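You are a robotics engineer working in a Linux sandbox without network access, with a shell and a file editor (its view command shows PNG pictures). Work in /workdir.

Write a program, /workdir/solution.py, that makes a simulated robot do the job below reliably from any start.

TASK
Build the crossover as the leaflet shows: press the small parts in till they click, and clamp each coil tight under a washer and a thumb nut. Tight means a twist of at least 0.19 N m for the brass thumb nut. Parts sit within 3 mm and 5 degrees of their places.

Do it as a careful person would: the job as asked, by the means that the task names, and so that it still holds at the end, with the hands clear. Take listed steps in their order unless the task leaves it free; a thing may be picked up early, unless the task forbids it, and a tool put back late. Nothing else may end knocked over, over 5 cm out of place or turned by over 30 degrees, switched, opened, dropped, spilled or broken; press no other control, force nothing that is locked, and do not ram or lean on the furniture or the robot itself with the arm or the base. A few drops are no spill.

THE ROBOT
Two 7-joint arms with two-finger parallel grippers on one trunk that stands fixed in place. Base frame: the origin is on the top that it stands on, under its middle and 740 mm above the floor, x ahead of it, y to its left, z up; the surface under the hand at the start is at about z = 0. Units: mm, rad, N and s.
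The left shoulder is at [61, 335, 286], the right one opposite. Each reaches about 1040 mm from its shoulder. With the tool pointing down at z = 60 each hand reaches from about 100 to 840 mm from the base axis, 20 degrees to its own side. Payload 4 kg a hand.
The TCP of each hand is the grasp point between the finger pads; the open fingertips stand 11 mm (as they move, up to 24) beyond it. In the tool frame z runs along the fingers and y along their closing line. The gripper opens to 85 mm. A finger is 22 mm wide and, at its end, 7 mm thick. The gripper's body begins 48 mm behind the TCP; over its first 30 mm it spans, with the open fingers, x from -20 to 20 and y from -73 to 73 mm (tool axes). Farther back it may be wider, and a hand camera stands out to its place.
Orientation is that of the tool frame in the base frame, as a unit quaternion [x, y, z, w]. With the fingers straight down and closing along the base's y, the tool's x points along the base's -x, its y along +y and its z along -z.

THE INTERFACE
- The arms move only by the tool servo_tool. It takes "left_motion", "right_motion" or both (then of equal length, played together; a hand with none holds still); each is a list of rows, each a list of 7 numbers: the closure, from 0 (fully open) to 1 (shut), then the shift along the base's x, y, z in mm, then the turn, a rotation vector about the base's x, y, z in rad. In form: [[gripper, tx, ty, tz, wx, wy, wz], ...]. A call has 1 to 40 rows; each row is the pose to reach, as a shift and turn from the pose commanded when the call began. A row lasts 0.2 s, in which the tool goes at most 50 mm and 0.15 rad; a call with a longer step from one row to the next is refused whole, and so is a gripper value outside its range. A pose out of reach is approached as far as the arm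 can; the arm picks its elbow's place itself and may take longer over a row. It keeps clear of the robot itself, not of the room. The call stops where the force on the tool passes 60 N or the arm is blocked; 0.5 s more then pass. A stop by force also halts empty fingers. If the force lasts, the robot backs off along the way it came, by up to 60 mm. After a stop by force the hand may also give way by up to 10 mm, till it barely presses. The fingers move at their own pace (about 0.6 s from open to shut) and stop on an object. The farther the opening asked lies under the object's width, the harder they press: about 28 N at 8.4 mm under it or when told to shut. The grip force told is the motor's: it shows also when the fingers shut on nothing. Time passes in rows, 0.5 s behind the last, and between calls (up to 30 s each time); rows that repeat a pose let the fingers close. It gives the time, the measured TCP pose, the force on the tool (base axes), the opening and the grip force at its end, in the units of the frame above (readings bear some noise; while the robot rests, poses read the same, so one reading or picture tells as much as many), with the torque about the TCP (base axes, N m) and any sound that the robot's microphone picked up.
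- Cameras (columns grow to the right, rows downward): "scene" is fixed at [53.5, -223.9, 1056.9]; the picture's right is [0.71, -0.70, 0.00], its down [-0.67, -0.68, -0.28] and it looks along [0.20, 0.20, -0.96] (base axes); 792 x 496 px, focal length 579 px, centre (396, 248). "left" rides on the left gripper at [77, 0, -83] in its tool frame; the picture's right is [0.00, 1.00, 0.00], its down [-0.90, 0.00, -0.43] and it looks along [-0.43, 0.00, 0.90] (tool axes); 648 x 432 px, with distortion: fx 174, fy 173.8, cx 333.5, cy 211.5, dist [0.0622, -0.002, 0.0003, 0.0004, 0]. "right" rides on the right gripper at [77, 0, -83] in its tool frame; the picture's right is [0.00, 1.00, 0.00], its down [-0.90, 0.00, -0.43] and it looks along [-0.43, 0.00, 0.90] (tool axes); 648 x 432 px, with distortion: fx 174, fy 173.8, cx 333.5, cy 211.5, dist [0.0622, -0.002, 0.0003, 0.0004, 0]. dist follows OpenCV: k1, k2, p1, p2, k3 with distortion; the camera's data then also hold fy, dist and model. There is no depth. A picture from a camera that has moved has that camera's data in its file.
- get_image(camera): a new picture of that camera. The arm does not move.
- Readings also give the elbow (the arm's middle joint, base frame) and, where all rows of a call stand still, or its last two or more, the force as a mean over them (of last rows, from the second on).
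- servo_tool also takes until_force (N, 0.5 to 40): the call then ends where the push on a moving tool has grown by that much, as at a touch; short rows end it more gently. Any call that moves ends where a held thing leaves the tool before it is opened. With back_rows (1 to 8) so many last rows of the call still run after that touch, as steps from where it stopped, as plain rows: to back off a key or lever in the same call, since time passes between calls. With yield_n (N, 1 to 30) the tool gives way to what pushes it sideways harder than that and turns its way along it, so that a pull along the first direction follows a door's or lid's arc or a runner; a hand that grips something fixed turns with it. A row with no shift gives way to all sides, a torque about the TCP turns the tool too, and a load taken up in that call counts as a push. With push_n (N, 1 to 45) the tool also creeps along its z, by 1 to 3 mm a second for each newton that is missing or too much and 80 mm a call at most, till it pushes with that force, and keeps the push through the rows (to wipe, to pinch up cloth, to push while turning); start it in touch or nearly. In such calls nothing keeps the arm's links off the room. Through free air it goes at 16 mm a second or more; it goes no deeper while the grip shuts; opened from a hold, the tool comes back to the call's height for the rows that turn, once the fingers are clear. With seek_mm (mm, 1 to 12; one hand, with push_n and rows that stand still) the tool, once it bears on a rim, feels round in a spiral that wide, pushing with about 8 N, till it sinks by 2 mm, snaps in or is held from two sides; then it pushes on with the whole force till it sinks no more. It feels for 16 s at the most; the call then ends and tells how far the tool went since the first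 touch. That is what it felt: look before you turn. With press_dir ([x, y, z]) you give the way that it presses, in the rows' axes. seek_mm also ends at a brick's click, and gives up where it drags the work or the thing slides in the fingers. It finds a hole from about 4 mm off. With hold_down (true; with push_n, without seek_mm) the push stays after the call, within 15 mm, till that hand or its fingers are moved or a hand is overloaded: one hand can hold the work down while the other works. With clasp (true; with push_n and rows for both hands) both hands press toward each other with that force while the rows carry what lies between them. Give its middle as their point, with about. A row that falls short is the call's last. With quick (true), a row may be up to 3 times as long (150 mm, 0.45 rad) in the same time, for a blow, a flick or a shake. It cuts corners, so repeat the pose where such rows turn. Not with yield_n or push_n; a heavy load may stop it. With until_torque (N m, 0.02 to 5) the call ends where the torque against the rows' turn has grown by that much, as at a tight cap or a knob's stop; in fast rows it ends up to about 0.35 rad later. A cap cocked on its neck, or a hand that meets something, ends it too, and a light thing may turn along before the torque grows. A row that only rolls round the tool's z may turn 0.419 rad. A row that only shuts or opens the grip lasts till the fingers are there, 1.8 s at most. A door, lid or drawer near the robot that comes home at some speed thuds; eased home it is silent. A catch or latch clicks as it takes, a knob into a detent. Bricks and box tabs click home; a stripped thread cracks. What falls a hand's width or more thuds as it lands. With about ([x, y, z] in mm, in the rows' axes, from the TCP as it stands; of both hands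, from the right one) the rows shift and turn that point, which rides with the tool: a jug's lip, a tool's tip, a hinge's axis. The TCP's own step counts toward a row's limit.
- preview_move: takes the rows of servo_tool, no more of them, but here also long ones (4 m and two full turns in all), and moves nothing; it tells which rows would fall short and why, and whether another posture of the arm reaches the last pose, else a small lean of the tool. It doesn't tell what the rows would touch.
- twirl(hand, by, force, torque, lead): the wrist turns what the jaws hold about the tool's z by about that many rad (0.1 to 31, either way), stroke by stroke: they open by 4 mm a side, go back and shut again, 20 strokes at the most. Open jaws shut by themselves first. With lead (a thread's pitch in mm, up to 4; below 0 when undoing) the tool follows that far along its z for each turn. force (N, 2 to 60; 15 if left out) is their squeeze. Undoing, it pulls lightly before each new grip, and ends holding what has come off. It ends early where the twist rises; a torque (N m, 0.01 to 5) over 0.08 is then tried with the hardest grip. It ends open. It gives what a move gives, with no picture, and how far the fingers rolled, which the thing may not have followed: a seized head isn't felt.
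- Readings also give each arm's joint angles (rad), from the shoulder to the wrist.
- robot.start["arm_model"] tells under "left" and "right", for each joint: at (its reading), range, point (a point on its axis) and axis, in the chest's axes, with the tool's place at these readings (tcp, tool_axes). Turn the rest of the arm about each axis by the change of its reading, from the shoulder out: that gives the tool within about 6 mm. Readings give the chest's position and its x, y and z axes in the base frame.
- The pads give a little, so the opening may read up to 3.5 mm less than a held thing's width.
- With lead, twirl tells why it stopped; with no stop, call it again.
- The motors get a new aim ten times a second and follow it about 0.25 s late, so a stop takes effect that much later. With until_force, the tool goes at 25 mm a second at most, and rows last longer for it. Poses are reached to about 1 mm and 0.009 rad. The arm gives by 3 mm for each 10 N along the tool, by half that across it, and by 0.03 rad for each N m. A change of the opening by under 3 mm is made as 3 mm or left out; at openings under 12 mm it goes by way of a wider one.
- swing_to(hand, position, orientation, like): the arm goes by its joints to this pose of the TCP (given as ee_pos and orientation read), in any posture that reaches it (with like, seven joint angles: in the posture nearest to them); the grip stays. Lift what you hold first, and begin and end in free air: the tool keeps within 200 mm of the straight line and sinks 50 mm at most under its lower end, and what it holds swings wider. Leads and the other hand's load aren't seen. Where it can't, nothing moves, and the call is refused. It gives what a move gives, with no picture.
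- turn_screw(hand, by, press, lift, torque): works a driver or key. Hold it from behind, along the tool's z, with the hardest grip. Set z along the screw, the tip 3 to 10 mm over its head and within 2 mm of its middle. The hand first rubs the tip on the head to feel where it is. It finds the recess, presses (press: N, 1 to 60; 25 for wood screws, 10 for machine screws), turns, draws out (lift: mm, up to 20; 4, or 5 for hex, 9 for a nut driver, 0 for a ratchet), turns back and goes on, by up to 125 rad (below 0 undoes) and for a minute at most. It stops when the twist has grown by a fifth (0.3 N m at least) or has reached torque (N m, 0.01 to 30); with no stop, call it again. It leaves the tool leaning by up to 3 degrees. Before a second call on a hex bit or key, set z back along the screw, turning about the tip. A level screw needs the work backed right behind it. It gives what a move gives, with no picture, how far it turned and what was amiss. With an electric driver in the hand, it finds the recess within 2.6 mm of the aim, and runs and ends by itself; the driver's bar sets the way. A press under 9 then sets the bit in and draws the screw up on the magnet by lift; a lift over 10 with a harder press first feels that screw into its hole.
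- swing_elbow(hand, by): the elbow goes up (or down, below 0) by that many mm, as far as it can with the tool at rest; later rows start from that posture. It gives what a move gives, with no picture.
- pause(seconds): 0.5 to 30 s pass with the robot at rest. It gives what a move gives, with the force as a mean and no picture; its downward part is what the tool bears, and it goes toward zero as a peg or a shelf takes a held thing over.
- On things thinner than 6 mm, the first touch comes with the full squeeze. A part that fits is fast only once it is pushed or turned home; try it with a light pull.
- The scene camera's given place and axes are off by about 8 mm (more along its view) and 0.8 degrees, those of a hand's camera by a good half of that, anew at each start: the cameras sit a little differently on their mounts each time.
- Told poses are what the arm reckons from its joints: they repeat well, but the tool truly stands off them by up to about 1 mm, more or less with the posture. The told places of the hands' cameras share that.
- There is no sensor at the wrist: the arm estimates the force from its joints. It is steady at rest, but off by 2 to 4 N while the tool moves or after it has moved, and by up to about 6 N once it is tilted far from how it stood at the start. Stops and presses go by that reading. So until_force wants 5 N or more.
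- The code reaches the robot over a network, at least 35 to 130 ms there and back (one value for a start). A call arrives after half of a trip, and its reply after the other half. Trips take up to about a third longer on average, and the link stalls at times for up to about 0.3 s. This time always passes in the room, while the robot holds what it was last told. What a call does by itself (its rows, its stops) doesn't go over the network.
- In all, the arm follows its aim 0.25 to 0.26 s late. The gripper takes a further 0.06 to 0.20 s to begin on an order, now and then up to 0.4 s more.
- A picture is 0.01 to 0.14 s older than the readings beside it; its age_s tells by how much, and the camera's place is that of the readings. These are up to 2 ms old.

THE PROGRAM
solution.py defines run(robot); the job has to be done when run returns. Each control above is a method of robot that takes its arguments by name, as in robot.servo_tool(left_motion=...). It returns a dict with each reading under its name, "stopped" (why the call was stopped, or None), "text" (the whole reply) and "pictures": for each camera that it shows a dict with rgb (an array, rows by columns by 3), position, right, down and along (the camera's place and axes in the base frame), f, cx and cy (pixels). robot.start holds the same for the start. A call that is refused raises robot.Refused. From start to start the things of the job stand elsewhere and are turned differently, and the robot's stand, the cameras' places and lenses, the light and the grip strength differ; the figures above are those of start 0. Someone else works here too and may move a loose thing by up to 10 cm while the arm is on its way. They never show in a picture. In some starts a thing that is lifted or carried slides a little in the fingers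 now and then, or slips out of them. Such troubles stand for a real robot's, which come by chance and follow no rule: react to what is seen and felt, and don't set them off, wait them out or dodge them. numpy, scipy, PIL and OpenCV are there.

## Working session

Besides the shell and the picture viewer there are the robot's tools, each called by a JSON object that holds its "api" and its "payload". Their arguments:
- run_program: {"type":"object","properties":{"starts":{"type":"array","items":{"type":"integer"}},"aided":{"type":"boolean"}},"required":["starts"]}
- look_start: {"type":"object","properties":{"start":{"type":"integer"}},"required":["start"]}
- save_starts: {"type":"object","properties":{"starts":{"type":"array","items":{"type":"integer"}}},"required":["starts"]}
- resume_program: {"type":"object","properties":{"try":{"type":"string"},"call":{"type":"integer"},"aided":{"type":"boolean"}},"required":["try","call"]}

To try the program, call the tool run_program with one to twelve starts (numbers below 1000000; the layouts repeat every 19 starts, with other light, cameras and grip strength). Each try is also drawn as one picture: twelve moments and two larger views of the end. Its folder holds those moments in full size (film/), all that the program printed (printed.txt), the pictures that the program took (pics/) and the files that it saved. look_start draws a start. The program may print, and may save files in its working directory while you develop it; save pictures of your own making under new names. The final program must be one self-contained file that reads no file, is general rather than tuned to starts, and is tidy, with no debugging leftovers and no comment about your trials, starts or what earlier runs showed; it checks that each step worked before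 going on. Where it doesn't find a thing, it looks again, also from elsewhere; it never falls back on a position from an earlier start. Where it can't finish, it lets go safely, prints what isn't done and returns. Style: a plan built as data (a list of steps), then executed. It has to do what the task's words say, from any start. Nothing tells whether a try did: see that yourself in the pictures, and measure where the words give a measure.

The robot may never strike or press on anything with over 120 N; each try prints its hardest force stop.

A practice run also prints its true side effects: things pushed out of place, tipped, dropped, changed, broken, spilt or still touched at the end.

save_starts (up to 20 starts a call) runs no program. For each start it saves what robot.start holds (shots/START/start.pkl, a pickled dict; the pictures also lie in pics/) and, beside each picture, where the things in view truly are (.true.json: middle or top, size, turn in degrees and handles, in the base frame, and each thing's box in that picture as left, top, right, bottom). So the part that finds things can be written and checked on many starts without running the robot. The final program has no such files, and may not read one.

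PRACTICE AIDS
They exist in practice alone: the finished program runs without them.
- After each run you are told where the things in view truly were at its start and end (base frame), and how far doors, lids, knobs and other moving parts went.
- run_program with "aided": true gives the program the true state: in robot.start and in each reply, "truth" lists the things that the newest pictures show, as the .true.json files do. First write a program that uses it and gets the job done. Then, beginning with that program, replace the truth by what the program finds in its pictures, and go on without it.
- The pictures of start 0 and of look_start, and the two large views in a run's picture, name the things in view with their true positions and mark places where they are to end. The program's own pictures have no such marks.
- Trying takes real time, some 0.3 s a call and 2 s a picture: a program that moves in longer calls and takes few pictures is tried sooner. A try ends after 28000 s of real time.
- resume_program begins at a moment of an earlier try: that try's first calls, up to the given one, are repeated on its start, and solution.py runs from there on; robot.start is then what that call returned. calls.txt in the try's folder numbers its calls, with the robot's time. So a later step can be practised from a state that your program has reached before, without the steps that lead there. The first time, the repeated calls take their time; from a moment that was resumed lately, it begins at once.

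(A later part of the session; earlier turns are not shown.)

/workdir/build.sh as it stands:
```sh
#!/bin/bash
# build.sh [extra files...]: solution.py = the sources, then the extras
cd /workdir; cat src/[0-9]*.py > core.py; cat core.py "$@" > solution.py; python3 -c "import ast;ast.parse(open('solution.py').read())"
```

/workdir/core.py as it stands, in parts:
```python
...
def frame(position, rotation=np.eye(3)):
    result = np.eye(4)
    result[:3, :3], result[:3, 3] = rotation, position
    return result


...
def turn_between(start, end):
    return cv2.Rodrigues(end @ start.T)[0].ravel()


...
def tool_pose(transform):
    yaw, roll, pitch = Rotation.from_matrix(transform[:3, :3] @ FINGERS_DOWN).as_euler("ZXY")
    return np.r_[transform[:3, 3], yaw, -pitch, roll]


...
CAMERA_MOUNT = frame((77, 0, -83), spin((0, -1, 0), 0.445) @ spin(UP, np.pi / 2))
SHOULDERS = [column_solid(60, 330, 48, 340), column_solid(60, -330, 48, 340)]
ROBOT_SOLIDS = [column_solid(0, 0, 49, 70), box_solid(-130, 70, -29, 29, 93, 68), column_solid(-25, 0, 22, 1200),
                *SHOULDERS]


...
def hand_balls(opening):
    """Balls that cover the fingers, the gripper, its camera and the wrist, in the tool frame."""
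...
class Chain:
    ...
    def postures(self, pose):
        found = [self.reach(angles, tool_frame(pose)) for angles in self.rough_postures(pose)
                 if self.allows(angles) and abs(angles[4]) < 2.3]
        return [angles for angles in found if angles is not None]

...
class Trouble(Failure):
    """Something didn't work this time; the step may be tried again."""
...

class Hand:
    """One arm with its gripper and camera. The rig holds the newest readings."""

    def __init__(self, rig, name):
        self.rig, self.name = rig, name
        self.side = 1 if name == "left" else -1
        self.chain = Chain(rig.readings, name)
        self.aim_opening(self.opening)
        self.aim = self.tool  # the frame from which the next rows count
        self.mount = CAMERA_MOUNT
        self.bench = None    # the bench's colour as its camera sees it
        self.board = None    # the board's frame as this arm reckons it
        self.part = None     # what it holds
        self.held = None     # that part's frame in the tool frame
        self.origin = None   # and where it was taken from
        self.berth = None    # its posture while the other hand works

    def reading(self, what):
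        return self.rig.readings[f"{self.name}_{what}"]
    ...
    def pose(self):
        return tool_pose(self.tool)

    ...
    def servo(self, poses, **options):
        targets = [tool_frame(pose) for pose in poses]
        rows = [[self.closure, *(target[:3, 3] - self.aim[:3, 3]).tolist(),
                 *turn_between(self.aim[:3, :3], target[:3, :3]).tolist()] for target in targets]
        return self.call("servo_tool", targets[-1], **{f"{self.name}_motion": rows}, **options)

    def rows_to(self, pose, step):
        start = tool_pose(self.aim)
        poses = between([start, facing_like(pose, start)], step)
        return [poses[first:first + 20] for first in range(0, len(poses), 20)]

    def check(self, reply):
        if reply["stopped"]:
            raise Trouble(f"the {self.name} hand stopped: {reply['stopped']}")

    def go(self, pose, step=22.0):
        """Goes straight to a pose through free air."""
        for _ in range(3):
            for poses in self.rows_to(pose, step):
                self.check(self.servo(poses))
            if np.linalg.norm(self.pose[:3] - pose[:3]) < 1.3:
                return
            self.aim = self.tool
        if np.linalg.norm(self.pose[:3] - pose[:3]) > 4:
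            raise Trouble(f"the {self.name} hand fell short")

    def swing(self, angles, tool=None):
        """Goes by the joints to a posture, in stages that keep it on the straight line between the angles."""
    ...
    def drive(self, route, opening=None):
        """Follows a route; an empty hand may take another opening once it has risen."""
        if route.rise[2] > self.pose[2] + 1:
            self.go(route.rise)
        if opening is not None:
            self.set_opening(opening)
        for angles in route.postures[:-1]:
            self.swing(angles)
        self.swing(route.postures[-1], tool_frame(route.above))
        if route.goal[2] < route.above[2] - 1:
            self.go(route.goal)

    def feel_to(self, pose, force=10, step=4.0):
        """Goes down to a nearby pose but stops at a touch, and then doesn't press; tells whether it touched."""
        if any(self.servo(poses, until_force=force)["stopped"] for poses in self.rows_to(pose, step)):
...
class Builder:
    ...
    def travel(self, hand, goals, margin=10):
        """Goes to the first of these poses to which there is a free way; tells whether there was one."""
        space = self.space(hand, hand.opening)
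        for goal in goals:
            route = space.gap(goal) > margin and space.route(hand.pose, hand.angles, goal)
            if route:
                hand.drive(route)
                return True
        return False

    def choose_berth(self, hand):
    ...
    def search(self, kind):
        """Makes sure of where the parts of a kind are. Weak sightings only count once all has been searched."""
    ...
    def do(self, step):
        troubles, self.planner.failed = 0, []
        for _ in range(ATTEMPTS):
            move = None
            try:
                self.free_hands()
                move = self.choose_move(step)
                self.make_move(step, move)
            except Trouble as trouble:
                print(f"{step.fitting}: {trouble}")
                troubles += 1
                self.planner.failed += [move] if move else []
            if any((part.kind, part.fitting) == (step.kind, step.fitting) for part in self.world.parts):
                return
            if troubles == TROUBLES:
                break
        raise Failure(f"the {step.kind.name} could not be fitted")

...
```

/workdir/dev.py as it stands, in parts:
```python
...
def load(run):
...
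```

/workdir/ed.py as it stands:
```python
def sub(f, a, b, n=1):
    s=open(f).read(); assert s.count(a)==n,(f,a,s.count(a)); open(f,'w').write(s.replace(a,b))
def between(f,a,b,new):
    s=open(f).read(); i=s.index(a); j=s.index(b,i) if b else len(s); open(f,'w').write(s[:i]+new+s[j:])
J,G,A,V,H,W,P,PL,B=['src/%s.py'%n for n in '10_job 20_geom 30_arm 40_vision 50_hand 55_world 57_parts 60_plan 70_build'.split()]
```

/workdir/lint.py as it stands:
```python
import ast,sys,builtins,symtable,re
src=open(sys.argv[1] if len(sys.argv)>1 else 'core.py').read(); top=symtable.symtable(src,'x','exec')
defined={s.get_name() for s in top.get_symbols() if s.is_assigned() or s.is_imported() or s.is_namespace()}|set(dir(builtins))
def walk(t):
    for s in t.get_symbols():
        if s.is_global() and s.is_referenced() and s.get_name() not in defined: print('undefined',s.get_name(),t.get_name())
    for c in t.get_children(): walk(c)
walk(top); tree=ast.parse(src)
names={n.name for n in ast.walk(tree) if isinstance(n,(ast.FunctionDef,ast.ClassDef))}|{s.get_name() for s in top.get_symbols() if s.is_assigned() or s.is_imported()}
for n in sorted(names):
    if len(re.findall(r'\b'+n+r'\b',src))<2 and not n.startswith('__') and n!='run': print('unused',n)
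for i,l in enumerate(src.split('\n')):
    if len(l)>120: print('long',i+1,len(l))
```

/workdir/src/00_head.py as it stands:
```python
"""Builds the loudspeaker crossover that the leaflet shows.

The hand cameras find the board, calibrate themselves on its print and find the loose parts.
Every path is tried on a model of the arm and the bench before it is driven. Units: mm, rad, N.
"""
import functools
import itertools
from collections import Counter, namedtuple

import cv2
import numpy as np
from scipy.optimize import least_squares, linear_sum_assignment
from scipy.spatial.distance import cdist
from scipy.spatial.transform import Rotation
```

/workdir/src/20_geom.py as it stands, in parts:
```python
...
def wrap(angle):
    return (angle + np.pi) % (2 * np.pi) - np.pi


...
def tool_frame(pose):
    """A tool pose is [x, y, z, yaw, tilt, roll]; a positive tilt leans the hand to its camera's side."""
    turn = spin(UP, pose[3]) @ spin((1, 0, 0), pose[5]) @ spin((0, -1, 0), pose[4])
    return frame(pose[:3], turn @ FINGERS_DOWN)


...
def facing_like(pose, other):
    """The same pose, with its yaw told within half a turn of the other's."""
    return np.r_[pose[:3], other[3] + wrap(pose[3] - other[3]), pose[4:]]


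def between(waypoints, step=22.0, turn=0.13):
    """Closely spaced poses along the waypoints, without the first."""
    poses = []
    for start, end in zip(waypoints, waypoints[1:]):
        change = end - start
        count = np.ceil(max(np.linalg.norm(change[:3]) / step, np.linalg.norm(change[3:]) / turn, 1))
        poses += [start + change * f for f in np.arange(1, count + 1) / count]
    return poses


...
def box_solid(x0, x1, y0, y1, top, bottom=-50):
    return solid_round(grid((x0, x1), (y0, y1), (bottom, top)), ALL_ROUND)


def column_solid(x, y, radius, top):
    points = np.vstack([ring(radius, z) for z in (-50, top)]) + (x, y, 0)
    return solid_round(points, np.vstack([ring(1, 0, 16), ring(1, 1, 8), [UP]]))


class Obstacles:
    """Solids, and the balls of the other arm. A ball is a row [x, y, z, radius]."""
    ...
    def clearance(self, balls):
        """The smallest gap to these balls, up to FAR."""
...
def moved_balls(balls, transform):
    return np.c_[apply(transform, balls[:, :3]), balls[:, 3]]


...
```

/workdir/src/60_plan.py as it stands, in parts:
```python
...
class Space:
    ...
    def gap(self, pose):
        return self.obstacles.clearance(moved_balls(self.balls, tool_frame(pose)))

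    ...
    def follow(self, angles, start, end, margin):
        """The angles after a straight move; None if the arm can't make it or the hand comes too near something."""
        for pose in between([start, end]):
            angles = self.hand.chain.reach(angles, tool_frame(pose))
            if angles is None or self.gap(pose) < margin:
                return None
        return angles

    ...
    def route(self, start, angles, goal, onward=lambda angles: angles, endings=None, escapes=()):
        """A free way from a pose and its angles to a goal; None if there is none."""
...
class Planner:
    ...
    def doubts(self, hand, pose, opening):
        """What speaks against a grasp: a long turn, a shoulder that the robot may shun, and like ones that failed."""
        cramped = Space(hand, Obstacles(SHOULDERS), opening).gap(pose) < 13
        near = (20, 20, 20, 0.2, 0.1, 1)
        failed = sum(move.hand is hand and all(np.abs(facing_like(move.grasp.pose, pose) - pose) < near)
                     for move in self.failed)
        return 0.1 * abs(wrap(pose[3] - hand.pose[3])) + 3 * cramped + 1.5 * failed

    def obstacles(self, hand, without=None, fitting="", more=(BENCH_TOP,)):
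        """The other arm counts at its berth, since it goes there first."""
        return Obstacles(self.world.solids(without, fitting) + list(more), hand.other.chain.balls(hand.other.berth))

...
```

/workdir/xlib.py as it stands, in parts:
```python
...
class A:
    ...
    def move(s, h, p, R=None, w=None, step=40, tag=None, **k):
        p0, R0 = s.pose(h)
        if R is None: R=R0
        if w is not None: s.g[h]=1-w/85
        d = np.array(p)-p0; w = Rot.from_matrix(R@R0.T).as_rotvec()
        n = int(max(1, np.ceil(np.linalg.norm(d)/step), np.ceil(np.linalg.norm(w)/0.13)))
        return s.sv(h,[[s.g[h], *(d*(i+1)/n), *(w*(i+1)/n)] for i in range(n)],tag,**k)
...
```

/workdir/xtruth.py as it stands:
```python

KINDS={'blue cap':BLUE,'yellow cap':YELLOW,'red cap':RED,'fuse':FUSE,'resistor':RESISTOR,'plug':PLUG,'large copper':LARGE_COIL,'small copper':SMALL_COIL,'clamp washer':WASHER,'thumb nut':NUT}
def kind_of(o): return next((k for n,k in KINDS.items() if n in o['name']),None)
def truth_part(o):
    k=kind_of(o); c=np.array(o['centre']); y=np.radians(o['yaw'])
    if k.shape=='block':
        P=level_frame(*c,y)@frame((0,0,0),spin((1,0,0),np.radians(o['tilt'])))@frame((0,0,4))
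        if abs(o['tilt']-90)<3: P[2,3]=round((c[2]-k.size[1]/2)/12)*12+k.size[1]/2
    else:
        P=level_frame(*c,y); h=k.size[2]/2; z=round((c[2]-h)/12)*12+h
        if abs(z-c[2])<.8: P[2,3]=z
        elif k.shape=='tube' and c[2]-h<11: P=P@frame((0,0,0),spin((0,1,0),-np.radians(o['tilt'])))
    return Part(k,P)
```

{"api": "resume_program", "payload": {"try": "037_start106", "call": 190}}

```text
start 106: the program ran to its end; ended at 352 s after 6 calls; force stops 0; side effects: xo resistor2 is still touched; picture: runs/038_start106/film.png
truly, at the start (base frame, mm): large copper coil middle [251.0, 324.0, 13.0], turned 31.0 degrees; nylon clamp washer middle [150.0, 48.0, 4.0], turned -59.0 degrees; small copper coil middle [429.0, 459.0, 10.0], turned -15.0 degrees; nylon clamp washer middle [48.0, 238.0, 4.0], turned -32.0 degrees; brass thumb nut middle [353.0, 319.0, 8.0], turned 51.0 degrees; brass thumb nut middle [176.0, 232.0, 8.0], turned -105.0 degrees; red capacitor middle [512.0, -237.0, 13.0], turned 103.0 degrees; yellow capacitor middle [281.0, -226.0, 22.0], turned 173.0 degrees; blue capacitor middle [185.0, 95.0, 8.0], turned 179.0 degrees; cartridge fuse middle [299.0, -337.0, 6.0], turned -11.0 degrees; ceramic resistor middle [169.0, -29.0, 7.0], turned 51.0 degrees; terminal plug middle [136.0, -159.0, 8.0], turned -38.0 degrees; terminal plug middle [78.0, -23.0, 8.0], turned 122.0 degrees; leaflet middle [579.0, 34.0, 133.0], turned -93.0 degrees; crossover board middle [340.0, 70.0, 27.0], turned -90.0 degrees; spine board middle [340.0, -386.0, 50.0], turned 0.0 degrees
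truly, at the end (base frame, mm): large copper coil middle [251.0, 324.0, 13.0], turned 31.0 degrees; nylon clamp washer middle [150.0, 48.0, 4.0], turned -59.0 degrees; small copper coil middle [429.0, 459.0, 10.0], turned -15.0 degrees; nylon clamp washer middle [48.0, 238.0, 4.0], turned -32.0 degrees; brass thumb nut middle [353.0, 319.0, 8.0], turned 51.0 degrees; brass thumb nut middle [176.0, 232.0, 8.0], turned -105.0 degrees; red capacitor middle [398.0, 71.0, 29.0], turned -90.0 degrees; yellow capacitor middle [352.0, 70.0, 26.0], turned 89.0 degrees; blue capacitor middle [311.0, 69.0, 24.0], turned 90.0 degrees; cartridge fuse middle [299.0, -337.0, 6.0], turned -11.0 degrees; ceramic resistor middle [318.0, 150.0, 25.0], turned 90.0 degrees; ceramic resistor middle [125.0, -245.0, 81.0], turned 92.0 degrees; terminal plug middle [136.0, -159.0, 8.0], turned -38.0 degrees; terminal plug middle [78.0, -23.0, 8.0], turned 122.0 degrees; spine board middle [340.0, -386.0, 50.0], turned 0.0 degrees; end board middle [340.0, -422.0, 50.0], turned 0.0 degrees
time: 351.2
left_ee_pos: [132.5, -245.2, 99.9]
left_orientation: [-0.013, 0.99, 0.001, -0.144]
left_contact_force: [-2.7, -0.1, 2.3]
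left_wrist_torque: [-0.02, -0.42, 0.13]
left_grip_width: 47.9
left_grasp_force: 35.9
left_joint angles: [1.115, 0.92, -0.377, 1.203, 0.017, 1.117, 1.745]
left_elbow: [211.9, 32.9, 542.9]
left hand out of reach, approached as far as the arm can: row 1 (row 1: the arm would meet the other arm; short by 5.0 mm and 0.035 rad)
right_ee_pos: [310.2, -642.8, 333.9]
right_orientation: [0.901, -0.434, 0.0, -0.001]
right_contact_force: [1.9, 1.7, -0.1]
right_wrist_torque: [-0.16, 0.32, -0.15]
right_grip_width: 56.8
right_grasp_force: 0.1
right_joint angles: [-0.883, 0.218, 0.023, 1.524, -0.007, 1.401, 0.007]
right_elbow: [113.9, -404.0, 697.1]
left joints allow a turn about the tool's z of: [1.92, 0.0]
chest position: [0.1, -0.2, 285.9]
chest axes: [[1.0, 0.0, 0.0], [0.0, 1.0, 0.0], [0.0, 0.0, 1.0]]
(0, 0, 20) left hand would fall short: row 1 (row 1: the arm would meet the other arm; short by 20.0 mm and 0.0 rad; no clear posture reaches the last pose from here; it does with the tool turned by [-0.244, 0.0, 0.07] rad about the base axes)
(0, 20, 0) every row is in reach
(20, 0, 0) every row is in reach
(0, 0, -20) every row is in reach
(0, -20, 0) left hand would fall short: row 1 (row 1: the arm would meet the other arm; short by 20.0 mm and 0.0 rad; no clear posture reaches the last pose from here; it does with the tool turned by [-0.244, 0.0, 0.07] rad about the base axes)
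(-20, 0, 0) left hand would fall short: row 1 (row 1: the arm would meet the other arm; short by 20.0 mm and 0.0 rad; no clear posture reaches the last pose from here; it does with the tool turned by [-0.244, 0.0, 0.07] rad about the base axes)
```

```bash
cd /workdir && ./build.sh && cat > t69.py <<'EOF'
from dev import *
import re
def gaps(pose,w=48):
    B=moved_balls(hand_balls(w),tool_frame(pose)); out=[]
    for s in ROBOT_SOLIDS:
        O=Obstacles([s]); out.append(round(O.clearance(B)))
    return out
if __name__=='__main__':
  seen=set()
  for f in sorted(glob.glob('runs/0*/trace.txt')):
    for l in open(f):
        if 'out of reach' in l and 'meet' in l:
            p=np.array(re.search(r'-> \[(.*?)\]',l)[1].split(),float); key=(f,tuple((p[:3]/8).round()))
            if key in seen or len(p)!=6: continue
            seen.add(key); w=float(re.search(r' w (\S+)',l)[1])
            print(f[5:16],l.split()[0],l.split()[3][:1],p,gaps(p,w),re.search(r'would meet ([^;)]*)',l)[1])
  print(gaps(np.array([132.5,-245.2,99.9,0.026,0.289,0])))
EOF
python3 t69.py; grep -n "class Obstacles" -A32 src/20_geom.py; grep -n "def column_solid" -A6 src/20_geom.py; sed -n 160,333p src/60_plan.py
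```

```text
024_start26 169 l [ 176.3  -290.7   101.9    -1.      0.29   -0.01] [60, 60, 60, 60, 9] the robot's body
025_start41 264 l [ 128.2 -251.5   59.5    2.8    0.3    0. ] [60, 60, 60, 60, 9] the robot's body
025_start41 288 l [ 129.2  -251.     62.9     2.79    0.3    -0.  ] [60, 60, 60, 60, 9] the robot's body
031_start64 216 l [ 177.   -291.6   101.4    -1.01    0.29   -0.01] [60, 60, 60, 60, 10] the robot's body
031_start64 217 l [ 177.9  -292.4   101.2    -1.02    0.29   -0.01] [60, 60, 60, 60, 10] the robot's body
033_start70 979 r [130.2  278.1  181.3    2.65   0.32  -0.68] [60, 60, 60, 23, 60] the robot's body
033_start71 289 r [ 94.1  261.7   60.9   -0.91  -1.04  -0.  ] [60, 60, 60, 7, 60] the robot's body
033_start71 293 r [ 94.8  260.5   31.6   -0.91  -1.04  -0.  ] [60, 60, 60, 5, 60] the robot's body
033_start74 2974 l [120.2  392.3   96.5   -2.59   0.73  -0.02] [60, 60, 60, 11, 60] the robot's body
034_start83 165 l [ 178.6  -294.5   103.     -1.02    0.3    -0.01] [60, 60, 60, 60, 10] the robot's body
[60, 60, 60, 60, -14]
179:class Obstacles:
180-    """Solids, and the balls of the other arm. A ball is a row [x, y, z, radius]."""
181-    FAR = 60.0
182-
183-    def __init__(self, solids, balls=None):
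184-        self.planes, self.balls = np.vstack(solids), balls
185-        self.counts = np.array([len(solid) for solid in solids])
186-        self.starts = np.cumsum(self.counts) - self.counts
187-
188-    def clearance(self, balls):
189-        """The smallest gap to these balls, up to FAR."""
190-        middles, radii, normals = balls[:, :3], balls[:, 3:], self.planes[:, :3]
191-        low, high = (middles - radii).min(axis=0), (middles + radii).max(axis=0)
192-        bounds = (normals @ (high + low) - np.abs(normals) @ (high - low)) / 2 + self.planes[:, 3]
193-        near = np.maximum.reduceat(bounds, self.starts) < self.FAR
194-        gap = self.FAR
195-        if near.any():
196-            planes, counts = self.planes[np.repeat(near, self.counts)], self.counts[near]
197-            sides = middles @ planes[:, :3].T + planes[:, 3]
198-            gap = min(gap, (np.maximum.reduceat(sides, np.cumsum(counts) - counts, axis=1) - radii).min())
199-        if self.balls is not None:
200-            gap = min(gap, (cdist(middles, self.balls[:, :3]) - radii - self.balls[:, 3]).min())
201-        return gap
202-
203-    def in_sight(self, eye, points):
204-        """For each point, whether no solid stands between it and the eye."""
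205-        if len(points) > 400:
206-            return np.concatenate([self.in_sight(eye, half) for half in np.array_split(points, 2)])
207-        start, end = self.planes @ np.r_[eye, 1], points @ self.planes[:, :3].T + self.planes[:, 3]
208-        share = start / (start - end + 1e-9)
209-        enters = np.maximum.reduceat(np.where(start > 0, np.where(end < 0, share, 2), 0), self.starts, axis=1)
210-        leaves = np.minimum.reduceat(np.where((start <= 0) & (end > 0), share, 1), self.starts, axis=1)
211-        return (enters >= leaves).all(axis=1)
174:def column_solid(x, y, radius, top):
175-    points = np.vstack([ring(radius, z) for z in (-50, top)]) + (x, y, 0)
176-    return solid_round(points, np.vstack([ring(1, 0, 16), ring(1, 1, 8), [UP]]))
177-
178-
179-class Obstacles:
180-    """Solids, and the balls of the other arm. A ball is a row [x, y, z, radius]."""
    return [pose for pose in poses if tilts[0] <= pose[4] <= tilts[1]]


def seat_poses(step, board, held):
    if step.kind.shape == "tube" and abs(held[1, 0]) > 0.5 or step.kind.pitch and abs(held[1, 2]) > 0.5:
        return []
    tilts = (-0.1, 0.72) if step.kind.pitch else (-0.07, 0.07)
    return tool_poses_at(board @ frame(step.seat), step.kind, held, tilts)


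def seat_hover(step):
    """How far over its seat a part clears the fitting."""
    lowest = step.seat[2] + outer_points(step.kind)[:, 2].min()
    return FITTING_TOPS[step.fitting] + 7 - lowest


def resting_poses(place, kind, held, width, drop=DROP):
    """The tool's poses that lay a held part at a place, or let it fall the last bit where the hand can't go so low."""
    poses = tool_poses_at(place, kind, held, RESTING_TILTS)
    lifts = [2 - lowest_point(hand_balls(width + 8), pose) for pose in poses]
    return [raised(pose, max(lift, 0)) for pose, lift in zip(poses, lifts) if lift < drop]


def resting_turns(part):
    """How a part may be laid down: the usual way, a nut that is upside down on its rim, or else as it lies."""
    same = levelled(part.place)[:3, :3]
    halfway = [spin((1, 0, 0), np.pi / 2)] if part.kind == NUT and same[2, 2] < -0.5 else []
    return [lying_turn(part.kind), *halfway, same]


class Planner:
    """Chooses the hand, the grasp and, for a part that lies awkwardly, a better place to lay it."""

    def __init__(self, rig, world):
        self.rig, self.world = rig, world
        self.failed = []  # the moves that went wrong in this step

    def doubts(self, hand, pose, opening):
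        """What speaks against a grasp: a long turn, a shoulder that the robot may shun, and like ones that failed."""
        cramped = Space(hand, Obstacles(SHOULDERS), opening).gap(pose) < 13
        near = (20, 20, 20, 0.2, 0.1, 1)
        failed = sum(move.hand is hand and all(np.abs(facing_like(move.grasp.pose, pose) - pose) < near)
                     for move in self.failed)
        return 0.1 * abs(wrap(pose[3] - hand.pose[3])) + 3 * cramped + 1.5 * failed

    def obstacles(self, hand, without=None, fitting="", more=(BENCH_TOP,)):
        """The other arm counts at its berth, since it goes there first."""
        return Obstacles(self.world.solids(without, fitting) + list(more), hand.other.chain.balls(hand.other.berth))

    def grasps(self, hand, part, without, wanted=lambda held: True, least_gap=1.2):
        """The wanted grasps that are in reach and have room, the best first."""
        obstacles, found = self.obstacles(hand, without, more=()), []
        for middle, width, cost in grasp_poses(part):
            if lowest_point(hand_balls(width) * (1, 1, 1, 1.1), middle) < 1 or not in_reach(hand, middle):
                continue
            for aside in GRASP_SHIFTS:
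                pose = np.r_[middle[:3] + aside * np.cos(middle[4]) * level(middle[3]), middle[3:]]
                held = inverse(tool_frame(pose)) @ part.place
                if not wanted(held) or abs(aside) > 8 and (least_gap > 0 or width > 26):
                    break
                gap, play = max((min(grasp_gap(hand, obstacles, pose, width, width + play), play / 2), play)
                                for play in (14, 10, 7, 5))
                if gap > least_gap:
                    rank = min(gap, 5, 3 * gap) - cost - 0.25 * abs(aside) - self.doubts(hand, pose, width + play)
                    found.append(Grasp(pose, held, width, width + play, gap, rank))
                if gap > 4 or gap < -9:
                    break
        return sorted(found, key=lambda grasp: -grasp.rank)

    def delivery(self, hand, part, held, width, start, angles, goals, hover, fitting=""):
        """The first goal to which the held part can be carried and lowered, with the route to above it."""
        carrying = Space(hand, self.obstacles(hand, part), width, part.kind, held)
        leaving = Space(hand, self.obstacles(hand, part, fitting), width + 8)

        def effort(goal):
            return min((np.abs(end - angles).sum() + 1.2 * abs(end[6]) for end in hand.chain.rough_postures(goal)
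                        if hand.chain.allows(end)), default=np.inf)

        for goal in sorted(goals, key=effort):
            over = raised(goal, hover)
            if in_reach(hand, goal) and min(leaving.gap(goal), carrying.gap(over) - 2) > 1:
                route = carrying.route(start, angles, over, lambda end: leaving.follow(end, over, raised(goal, -1), -1))
                if route:
                    return goal, route
        return None

    def approach(self, hand, part, without, grasp):
        """The route to the hover pose of a grasp that the arm can come down to; None if there is none."""
        space = Space(hand, self.obstacles(hand, without, more=(part.solid(), BENCH_TOP)), grasp.opening)
        hover = raised(grasp.pose, HOVER)
        return space.route(hand.pose, hand.angles, hover, lambda end: space.follow(end, hover, grasp.pose, -np.inf))

    def hands_for(self, point):
        return sorted(self.rig.hands, key=lambda hand: 60 * hand.parked - hand.side * point[1])

    def direct_move(self, step, part, without, least_rank, tries=4):
        for hand in self.hands_for(part.middle):
            def goals(held):
                return [pose for pose in seat_poses(step, hand.board, held) if in_reach(hand, pose)]

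            for grasp in self.grasps(hand, part, without, goals)[:tries]:
                route = grasp.rank >= least_rank and self.approach(hand, part, without, grasp)
                if route and self.delivery(hand, without, grasp.held, grasp.width, route.goal, route.arrival,
                                           goals(grasp.held), seat_hover(step), step.fitting):
                    return Move(hand, part, grasp, route, None)
        return None

    def free_places(self, part, near, turn):
        """Places with this turn on the bare bench and with room round them, the nearest first."""
        kind, obstacles = part.kind, Obstacles(self.world.solids(part))
        spots = apply(self.world.board, grid(np.arange(-360, 361, 40), np.arange(-330, 91, 40), [12]))
        spots = [spot for spot in spots if obstacles.clearance(with_radius([spot], 0)) > kind.size[0] / 2 + 24]
        spots.sort(key=lambda spot: np.linalg.norm((spot - near[:3])[:2]) + 0.5 * np.linalg.norm(spot - OPEN_SPOT))
        count = 12 if kind.pitch else 1 if abs(turn[2] @ round_axis(kind)) > 0.9 else 4
        return [frame((*spot[:2], np.abs(turn[2]) @ kind.size / 2), spin(UP, 2 * np.pi * k / count) @ turn)
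                for spot in spots for k in range(count)]

    def carrying_move(self, part, grasps, places, drop=DROP, suits=lambda index: True):
        """A move that takes the part with one of the hands' grasps to the first of the places that suits."""
        def targets(hand, grasp):
            for index, place in enumerate(places):
                goals = [pose for pose in resting_poses(place, part.kind, grasp.held, grasp.width, drop)
                         if in_reach(hand, pose)]
                if goals and suits(index):
                    yield place, goals

        grasps = [(hand, grasp) for hand, grasp in grasps
                  if places and resting_poses(places[0], part.kind, grasp.held, grasp.width, drop)]
        routes = ((hand, grasp, self.approach(hand, part, part, grasp)) for hand, grasp in grasps)
        for hand, grasp, route in itertools.islice((entry for entry in routes if entry[2]), 10):
            for place, goals in itertools.islice(targets(hand, grasp), 25):
                if self.delivery(hand, part, grasp.held, grasp.width, route.goal, route.arrival, goals, HOVER):
                    return Move(hand, part, grasp, route, place)
        return None

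    def any_grasps(self, part, least_gap):
        grasps = [(hand, grasp) for hand in self.hands_for(part.middle)
                  for grasp in self.grasps(hand, part, part, least_gap=least_gap)]
        return sorted(grasps, key=lambda pair: -pair[1].rank)

    def resting_move(self, step, part):
        """A move to a place from where the part can go straight to its seat."""
        places = self.free_places(part, part.middle, lying_turn(part.kind))

        @functools.cache
        def suits(index):
            return self.direct_move(step, Part(part.kind, places[index]), part, 3, tries=2) is not None

        return self.carrying_move(part, self.any_grasps(part, 1.2), places, 3, suits)

    def clearing_move(self, part, least_gap):
        """A move that only brings the part into the open, in front of the robot."""
        grasps = self.any_grasps(part, least_gap)
        for turn in resting_turns(part):
            places = [place for place in self.free_places(part, OPEN_SPOT, turn)
                      if np.linalg.norm(place[:3, 3] - part.middle) > 50]
            move = self.carrying_move(part, grasps, places)
            if move:
                return move
        return None

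    def choose(self, step):
        parts = sorted(self.world.loose(step.kind),
                       key=lambda part: np.linalg.norm(part.middle - apply(self.world.board, step.seat)))
        ways = [lambda part: not part.awkward and self.direct_move(step, part, part, 1.5),
                lambda part: self.resting_move(step, part),
                lambda part: not part.awkward and self.direct_move(step, part, part, -5),
                lambda part: self.clearing_move(part, 1.2),
                lambda part: self.clearing_move(part, -2)]
        for way, part in sorted(itertools.product(ways, parts), key=lambda pair: not pair[1].awkward):
            move = way(part)
            if move:
                return move
        return None
```

```bash
cd /workdir && cat > xexp2.py <<'EOF'

import re, pickle
def run(robot):
    r = robot.start; T0 = frame(r['left_ee_pos'], Rotation.from_quat(r['left_orientation']).as_matrix())
    rng = np.random.default_rng(1); out = []
    def row(p):
        T = tool_frame(p); return [1.0, *(T[:3, 3] - T0[:3, 3]).tolist(), *turn_between(T0[:3, :3], T[:3, :3]).tolist()]
    p0 = tool_pose(T0); balls = hand_balls(48)
    for n in range(420):
        which = rng.choice([4, 4, 3, 0]); c = np.array({4: (60, -330), 3: (60, 330), 0: (0, 0)}[which], float)
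        O = Obstacles(ROBOT_SOLIDS[:3] if which == 0 else [ROBOT_SOLIDS[which]])
        a = {4: rng.uniform(-0.3, 1.7), 3: rng.uniform(-1.7, 0.8), 0: rng.uniform(-1, 1)}[which]
        turn = [p0[3] + rng.uniform(-2.6, 2.6), rng.uniform(-1.05, 0.8), 0]; z = rng.choice([25, 25, 60, 100, 180])
        line = [np.r_[c + d * np.array([np.cos(a), np.sin(a)]), z, turn] for d in np.arange(420, 40, -2.0)]
        g = np.array([O.clearance(moved_balls(balls, tool_frame(p))) for p in line])
        k = int(np.argmax(g < 45))
        if k == 0: continue
        line = line[k:k + 34]
        mid = np.r_[280, (p0[1] + line[0][1]) / 2, 140, (p0[3] + turn[0]) / 2, 0, 0]
        rows = [row(p0 + (30, 30, 0, 0, 0, 0)), row(mid)] + [row(p) for p in line]
        try: t = robot.preview_move(left_motion=rows)['text']
        except robot.Refused as e: t = 'REF ' + str(e)
        out.append((which, line, t))
        if n < 4: print(t[:400])
    pickle.dump(out, open('probe.pkl', 'wb'))
EOF
./build.sh xexp2.py
```

```text
(no output)
```

{"api": "resume_program", "payload": {"try": "037_start106", "call": 190}}

```text
start 106: the program ran to its end; ended at 396 s after 420 calls; force stops 0; side effects: xo resistor2 is still touched; picture: runs/039_start106/film.png
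truly, at the start (base frame, mm): large copper coil middle [251.0, 324.0, 13.0], turned 31.0 degrees; nylon clamp washer middle [150.0, 48.0, 4.0], turned -59.0 degrees; small copper coil middle [429.0, 459.0, 10.0], turned -15.0 degrees; nylon clamp washer middle [48.0, 238.0, 4.0], turned -32.0 degrees; brass thumb nut middle [353.0, 319.0, 8.0], turned 51.0 degrees; brass thumb nut middle [176.0, 232.0, 8.0], turned -105.0 degrees; red capacitor middle [512.0, -237.0, 13.0], turned 103.0 degrees; yellow capacitor middle [281.0, -226.0, 22.0], turned 173.0 degrees; blue capacitor middle [185.0, 95.0, 8.0], turned 179.0 degrees; cartridge fuse middle [299.0, -337.0, 6.0], turned -11.0 degrees; ceramic resistor middle [169.0, -29.0, 7.0], turned 51.0 degrees; terminal plug middle [136.0, -159.0, 8.0], turned -38.0 degrees; terminal plug middle [78.0, -23.0, 8.0], turned 122.0 degrees; leaflet middle [579.0, 34.0, 133.0], turned -93.0 degrees; crossover board middle [340.0, 70.0, 27.0], turned -90.0 degrees; spine board middle [340.0, -386.0, 50.0], turned 0.0 degrees
truly, at the end (base frame, mm): large copper coil middle [251.0, 324.0, 13.0], turned 31.0 degrees; nylon clamp washer middle [150.0, 48.0, 4.0], turned -59.0 degrees; small copper coil middle [429.0, 459.0, 10.0], turned -15.0 degrees; nylon clamp washer middle [48.0, 238.0, 4.0], turned -32.0 degrees; brass thumb nut middle [353.0, 319.0, 8.0], turned 51.0 degrees; brass thumb nut middle [176.0, 232.0, 8.0], turned -105.0 degrees; red capacitor middle [398.0, 71.0, 29.0], turned -90.0 degrees; yellow capacitor middle [352.0, 70.0, 26.0], turned 89.0 degrees; blue capacitor middle [311.0, 69.0, 24.0], turned 90.0 degrees; cartridge fuse middle [299.0, -337.0, 6.0], turned -11.0 degrees; ceramic resistor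 middle [318.0, 150.0, 25.0], turned 90.0 degrees; ceramic resistor middle [125.0, -245.0, 81.0], turned 92.0 degrees; terminal plug middle [136.0, -159.0, 8.0], turned -38.0 degrees; terminal plug middle [78.0, -23.0, 8.0], turned 122.0 degrees; spine board middle [340.0, -386.0, 50.0], turned 0.0 degrees; end board middle [340.0, -422.0, 50.0], turned 0.0 degrees
left hand would fall short: row 33, 34, 35, 36 (row 33: the arm would meet the other arm; short by 4.0 mm and 0.0 rad; no clear posture reaches the last pose from here; it does with the tool turned by [-0.14, 0.209, 0.07] rad about the base axes)
left hand would fall short: row 24, 25, 26, 27, 28, 29, 30, 31, 32, 33, 34, 35, 36 (row 24: the arm would meet the other arm; short by 4.0 mm and 0.0 rad; no clear posture reaches the last pose from here; it does with the tool turned by [-0.262, 0.052, 0.0] rad about the base axes)
every row is in reach
every row is in reach
```

```bash
cd /workdir && ./build.sh && cat > t70.py <<'EOF'
from dev import *
import re
from collections import defaultdict
D=pickle.load(open(sys.argv[1],'rb')); balls=hand_balls(48); n=len(balls)
nf=(n-3-1-5-4-4-3)
names=['finger']*nf+['palm']*3+['body']+['wrist']*5+['back']*4+['cam']*4+['plug']*3
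R=defaultdict(list); why=Counter(); free=defaultdict(list)
for which,line,t in D:
    O=Obstacles(ROBOT_SOLIDS[:3] if which==0 else [ROBOT_SOLIDS[which]])
    m=re.search(r'\(row (\d+): ([^;]*);',t)
    def near(p):
        B=moved_balls(balls,tool_frame(p)); g=[O.clearance(b[None]) for b in B]; i=int(np.argmin(g)); return round(g[i]),names[i],round(B[i,2])
    if not m: g,nm,z=near(line[-1]); free[which,nm].append(g); continue
    k=int(m[1])-3; why[which,m[2],k<=0]+=1
    if k<=0 or 'meet' not in m[2]: continue
    g,nm,z=near(line[k]); R[which,nm].append((g,z))
for k in sorted(why): print(k,why[k])
for k in sorted(R): print(k,len(R[k]),sorted(g for g,z in R[k]) if len(R[k])<25 else np.percentile([g for g,z in R[k]],[0,10,50,90,100]), 'worst',sorted(R[k])[-3:])
for k in sorted(free): print('free to',k,len(free[k]),np.percentile(free[k],[0,50,100]))
EOF
python3 t70.py runs/039_start106/probe.pkl
```

```text
(np.int64(0), 'joint 4 at its end (1 is at the shoulder)', False) 3
(np.int64(0), 'joint 4 at its end (1 is at the shoulder)', True) 14
(np.int64(0), 'joint 4, 6 at its end (1 is at the shoulder)', False) 1
(np.int64(0), 'the arm would meet the other arm', True) 1
(np.int64(0), "the arm would meet the robot's body", False) 12
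(np.int64(3), 'joint 4 at its end (1 is at the shoulder)', False) 8
(np.int64(3), 'joint 4 at its end (1 is at the shoulder)', True) 62
(np.int64(3), 'joint 4, 7 at its end (1 is at the shoulder)', False) 1
(np.int64(3), 'joint 4, 7 at its end (1 is at the shoulder)', True) 10
(np.int64(3), "the arm would meet the robot's body", False) 23
(np.int64(3), "the arm would meet the robot's body", True) 1
(np.int64(4), 'joint 4 at its end (1 is at the shoulder)', True) 21
(np.int64(4), 'joint 4, 6 at its end (1 is at the shoulder)', True) 2
(np.int64(4), 'joint 6 at its end (1 is at the shoulder)', True) 8
(np.int64(4), 'joint 6, 7 at its end (1 is at the shoulder)', False) 2
(np.int64(4), 'joint 6, 7 at its end (1 is at the shoulder)', True) 7
(np.int64(4), 'joint 7 at its end (1 is at the shoulder)', False) 1
(np.int64(4), 'joint 7 at its end (1 is at the shoulder)', True) 11
(np.int64(4), 'the arm would meet the other arm', False) 50
(np.int64(4), 'the arm would meet the other arm', True) 1
(np.int64(4), "the arm would meet the robot's body", False) 83
(np.int64(4), "the arm would meet the robot's body", True) 8
(np.int64(0), 'finger') 12 [-21, -15, -9, -9, -9, -8, -7, -5, -5, -4, -4, -1] worst [(-4, 24), (-4, 69), (-1, 87)]
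(np.int64(3), 'cam') 5 [-11, -10, -9, -1, 5] worst [(-9, 154), (-1, 291), (5, 189)]
(np.int64(3), 'finger') 17 [-15, 2, 2, 2, 2, 4, 4, 4, 5, 5, 6, 6, 6, 7, 7, 7, 8] worst [(7, 121), (7, 256), (8, 177)]
(np.int64(3), 'plug') 1 [7] worst [(7, 341)]
(np.int64(4), 'back') 7 [-6, -3, -2, -2, 1, 9, 10] worst [(1, 115), (9, 277), (10, 270)]
(np.int64(4), 'cam') 26 [-13.  -10.5  -6.   -0.5   4. ] worst [(0, 308), (2, 282), (4, 309)]
(np.int64(4), 'finger') 61 [-13.  -1.   4.   8.  14.] worst [(13, 253), (13, 254), (14, 256)]
(np.int64(4), 'plug') 14 [-3, -2, -1, 0, 1, 1, 2, 2, 2, 2, 2, 2, 3, 4] worst [(2, 333), (3, 335), (4, 261)]
(np.int64(4), 'wrist') 25 [-10.   -3.2   3.   12.6  22. ] worst [(13, 283), (16, 359), (22, 371)]
free to (np.int64(0), 'back') 4 [-12.  -8.   8.]
free to (np.int64(0), 'cam') 14 [-22.  -7.  26.]
free to (np.int64(0), 'finger') 48 [-18.   -4.5  17. ]
free to (np.int64(0), 'palm') 2 [-1.  -0.5  0. ]
free to (np.int64(0), 'plug') 8 [-15.  -7.  26.]
free to (np.int64(0), 'wrist') 9 [-20.  -4.   5.]
free to (np.int64(4), 'plug') 1 [4. 4. 4.]
free to (np.int64(4), 'wrist') 4 [-4.   1.5 12. ]
```

```bash
cd /workdir && grep -n "def between" -A12 src/20_geom.py; grep -n "def facing_like" -A6 src/20_geom.py; python3 - <<'EOF'
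from ed import *
sub('src/00_head.py','import functools\n','import contextlib\nimport functools\n')
sub(A,'''SHOULDERS = [column_solid(60, 330, 48, 340), column_solid(60, -330, 48, 340)]
ROBOT_SOLIDS = [column_solid(0, 0, 49, 70), box_solid(-130, 70, -29, 29, 93, 68), column_solid(-25, 0, 22, 1200),
                *SHOULDERS]
''','''# The trunk, and the shoulders with the berth that the robot itself gives them.
ROBOT_SOLIDS = [column_solid(0, 0, 49, 70), box_solid(-130, 70, -29, 29, 93, 68), column_solid(-25, 0, 22, 1200),
                column_solid(60, 330, 59, 380), column_solid(60, -330, 59, 380)]
''')
sub(H,'''class Hand:
''','''class Shortfall(Trouble):
    """The arm didn't get to a pose, and has come back."""


class Hand:
''')
sub(H,'''        self.berth = None    # its posture while the other hand works
''','''        self.berth = None    # its posture while the other hand works
        self.barred = []     # the poses that it didn't get to in this step
''')
sub(H,'''        """Goes straight to a pose through free air."""
        for _ in range(3):
''','''        """Goes straight to a pose through free air."""
        start = self.pose
        for _ in range(3):
''')
sub(H,'''            raise Trouble(f"the {self.name} hand fell short")
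''','''            self.barred.append(pose)
            for poses in self.rows_to(start, step):
                self.check(self.servo(poses))
            raise Shortfall(f"the {self.name} hand fell short")
''')
sub(H,'''        for angles in route.postures[:-1]:
            self.swing(angles)
        self.swing(route.postures[-1], tool_frame(route.above))
''','''        try:
            for angles in route.postures[:-1]:
                self.swing(angles)
            self.swing(route.postures[-1], tool_frame(route.above))
        except Shortfall:
            self.barred.append(route.goal)
            raise
''')
sub(PL,'''            if angles is None or self.gap(pose) < margin:
''','''            if angles is None or self.gap(pose) < margin or any(alike(pose, other) for other in self.hand.barred):
''')
between(PL,'    def doubts(self','    def obstacles(self','''    def doubts(self, hand, pose):
        """What speaks against a grasp: a long turn, and like ones that failed."""
        failed = sum(move.hand is hand and alike(move.grasp.pose, pose) for move in self.failed)
        return 0.1 * abs(wrap(pose[3] - hand.pose[3])) + 1.5 * failed

''')
sub(PL,'self.doubts(hand, pose, width + play)','self.doubts(hand, pose)')
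sub(G,'def between(','''def alike(pose, other):
    return all(np.abs(facing_like(other, pose) - pose) < (18, 18, 18, 0.2, 0.1, 1))


def between(''')
sub(B,'''                hand.drive(route)
                return True
        return False
''','''                with contextlib.suppress(Shortfall):
                    hand.drive(route)
                    return True
        return False
''')
sub(B,'''        troubles, self.planner.failed = 0, []
''','''        troubles, self.planner.failed = 0, []
        for hand in self.rig.hands:
            hand.barred = []
''')
EOF
grep -n "def doubts" -B2 -A8 src/60_plan.py; ./build.sh; python3 lint.py; sed -n 1,200p fake.py
```

```text
94:def between(waypoints, step=22.0, turn=0.13):
95-    """Closely spaced poses along the waypoints, without the first."""
96-    poses = []
97-    for start, end in zip(waypoints, waypoints[1:]):
98-        change = end - start
99-        count = np.ceil(max(np.linalg.norm(change[:3]) / step, np.linalg.norm(change[3:]) / turn, 1))
100-        poses += [start + change * f for f in np.arange(1, count + 1) / count]
101-    return poses
102-
103-
104-def grid(*axes):
105-    return np.array(list(itertools.product(*axes)), float)
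106-
89:def facing_like(pose, other):
90-    """The same pose, with its yaw told within half a turn of the other's."""
91-    return np.r_[pose[:3], other[3] + wrap(pose[3] - other[3]), pose[4:]]
92-
93-
94-def between(waypoints, step=22.0, turn=0.13):
95-    """Closely spaced poses along the waypoints, without the first."""
195-        self.failed = []  # the moves that went wrong in this step
196-
197:    def doubts(self, hand, pose):
198-        """What speaks against a grasp: a long turn, and like ones that failed."""
199-        failed = sum(move.hand is hand and alike(move.grasp.pose, pose) for move in self.failed)
200-        return 0.1 * abs(wrap(pose[3] - hand.pose[3])) + 1.5 * failed
201-
202-    def obstacles(self, hand, without=None, fitting="", more=(BENCH_TOP,)):
203-        """The other arm counts at its berth, since it goes there first."""
204-        return Obstacles(self.world.solids(without, fitting) + list(more), hand.other.chain.balls(hand.other.berth))
205-
"""Kinematic stand-in for the robot, to try the planner on all layouts."""
import os,sys,time,io,contextlib,pickle,numpy as np,core
from core import *
with contextlib.redirect_stdout(io.StringIO()):
    from t5 import things,bpose
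np.set_printoptions(suppress=True,linewidth=160,precision=2)
exec(open('/workdir/xtruth.py').read())
class Fake:
    class Refused(Exception): pass
    def __init__(s,n):
        s.start=pickle.load(open(f'shots/{n}/start.pkl','rb')); s.r={k:v for k,v in s.start.items() if k!='pictures'}
        s.ch={h:Chain(s.start,h) for h in('left','right')}; s.q={h:np.array(s.start[h+'_joint angles']) for h in s.ch}; s.t=0; s.calls=0; s.pics=0
        s.T={h:frame(s.r[h+'_ee_pos'],Rotation.from_quat(s.r[h+'_orientation']).as_matrix()) for h in s.ch}; s.width=None
    def out(s,h,**k):
        s.r=dict(s.r,stopped=None,heard='snap'); s.r.update(k); s.calls+=1
        s.r[h+'_ee_pos']=s.T[h][:3,3].tolist(); s.r[h+'_orientation']=Rotation.from_matrix(s.T[h][:3,:3]).as_quat().tolist(); s.r[h+'_joint angles']=s.q[h].tolist(); return s.r
    def servo_tool(s,left_motion=None,right_motion=None,**k):
        h='left' if left_motion else 'right'; rows=left_motion or right_motion; T0=s.T[h].copy(); assert len(rows)<=40
        c=s.ch[h]; lo,hi=c.low,c.high; c.allows=lambda q:(q>lo).all() and (q<hi).all()
        for r in rows:
            T=frame(T0[:3,3]+r[1:4],cv2.Rodrigues(np.array(r[4:]))[0]@T0[:3,:3])
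            assert np.linalg.norm(T[:3,3]-s.T[h][:3,3])<=50 and np.linalg.norm(turn_between(T[:3,:3],s.T[h][:3,:3]))<=.15
            q=c.reach(s.q[h],T)
            if q is None: print('   UNREACHABLE',h,tool_pose(T),s.q[h]); break
            s.q[h],s.T[h]=q,T; s.t+=.2
        c.low,c.high=lo,hi; s.t+=.5
        w=85*(1-rows[-1][0])
        if w>1: s.width=None
        s.r[h+'_grip_width']=s.width if w<1 and s.width else w
        return s.out(h)
    def swing_to(s,hand,position,orientation,like):
        s.t+=.7+np.abs(np.array(like)-s.q[hand]).max()/.345
        s.q[hand]=np.array(like); s.T[hand]=frame(position,Rotation.from_quat(orientation).as_matrix())
        assert np.linalg.norm(s.ch[hand].forward(s.q[hand])[0][:3,3]-position)<3
        return s.out(hand)
    def twirl(s,hand,**k): return s.out(hand,stopped='twist',**{'fingers rolled':99})
def trial(n,seed=0):
    rng=np.random.default_rng(seed*100+n); rob=Fake(n); bp=bpose(n); B=level_frame(bp[0],bp[1],0,bp[2]); TH=things(n)
    def look(h): rob.pics+=1; return type('V',(),{})()
    core.Hand.look=look; core.find_board=lambda v:B; core.calibrate=lambda v,b:(CAMERA_MOUNT,B); core.bench_colour=lambda v,b:None
    lf=[o for o in TH if o['name']=='leaflet' and abs(apply(inverse(B),o['centre'])[0])<200]
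    core.find_leaflet=lambda w,v: level_frame(*lf[0]['centre'][:2],0,np.radians(lf[0]['yaw'])) if lf else B@frame((0,240,0))
    parts=[truth_part(o) for o in TH if kind_of(o)]
    def upd(w,v,skip=None):
        for p in w.parts: p.doubted=False
        if not w.parts:
            w.parts=parts
            for p in parts if seed else []:
                for _ in range(50):
                    q=p.middle+rng.uniform(20,100)*level(rng.uniform(0,6.28)); P=frame((q[0],q[1],np.abs(lying_turn(p.kind)[2])@p.kind.size/2),spin(UP,rng.uniform(0,6.28))@lying_turn(p.kind))
                    pts=apply(P,outer_points(p.kind)); hs=set(w.support(pts)); l=apply(inverse(B),q)
                    if len(hs)>1 or hs=={12} and l[0]<150: continue
                    P[2,3]+=hs.pop(); pts=with_radius(apply(P,part_balls(p.kind)[:,:3]),0); pts[:,2]=np.maximum(pts[:,2],P[2,3])
                    others=Obstacles(w.solids(p)); 
                    if others.clearance(pts)>(CLR if P[2,3]-min(p.kind.size)/2<6 else 4) and q[0]>60 and -500<l[0]<430 and l[1]>-400: p.place=P; break
    core.update_parts=upd; core.Builder.search=lambda s,k:[setattr(p,"doubted",False) for p in s.world.parts]; core.measure_carried=lambda v,k,h:h; core.Builder.is_tight=lambda s,h:True
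    b=Builder(rob); t0=time.time(); b.measure_bench(); b.find_parts(); notes=[]
    ch=b.planner.choose; last=[0]
    def choose(step):
        t=time.time(); m=ch(step)
        if m is None:
            pickle.dump((b.rig.readings,b.world,step,[{k:v for k,v in vars(h).items() if k!='rig'} for h in b.rig.hands]),open(f'v/fail_{n}_{seed}_{step.kind.name[:4]}.pkl','wb')); raise KeyError(f'{time.time()-t:.0f}s')
        last[0]=m.grasp.width
        if m.rest is not None or m.grasp.rank<2.5 or time.time()-t>5:
            notes.append(f"{'' if m.rest is None else '*'}{step.kind.name.split()[0][:4]}"+(f"(r{m.grasp.rank:.1f})" if m.grasp.rank<2.5 else '')+(f'[{time.time()-t:.0f}s]' if time.time()-t>5 else ''))
        return m
    b.planner.choose=choose
    def seto(h,o):
        if o==0: rob.width=last[0]
        SO(h,o)
    core.Hand.set_opening=seto
    for step in PLAN:
        if not b.world.loose(step.kind): notes.append('none'); continue
        try: b.do(step)
        except (Failure,KeyError) as t:
            p=b.world.loose(step.kind)[0]; notes.append(f'FAIL {t} {step.kind.name} {p.middle}'); b.world.parts.remove(p); b.world.parts.append(q:=Part(p.kind,B@frame(step.seat))); q.fitting=step.fitting
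    b.stand_clear()
    print(n,seed,f'{time.time()-t0:.0f}s sim {rob.t:.0f}',' '.join(notes),flush=True)
SO=core.Hand.set_opening; CLR=float(os.environ.get('CLR',8))
if __name__=='__main__':
    for seed in sys.argv[1].split(','):
        for n in sys.argv[2:]:
            try: trial(int(n),int(seed))
            except Failure as e: print(n,'CRASH',e)
```

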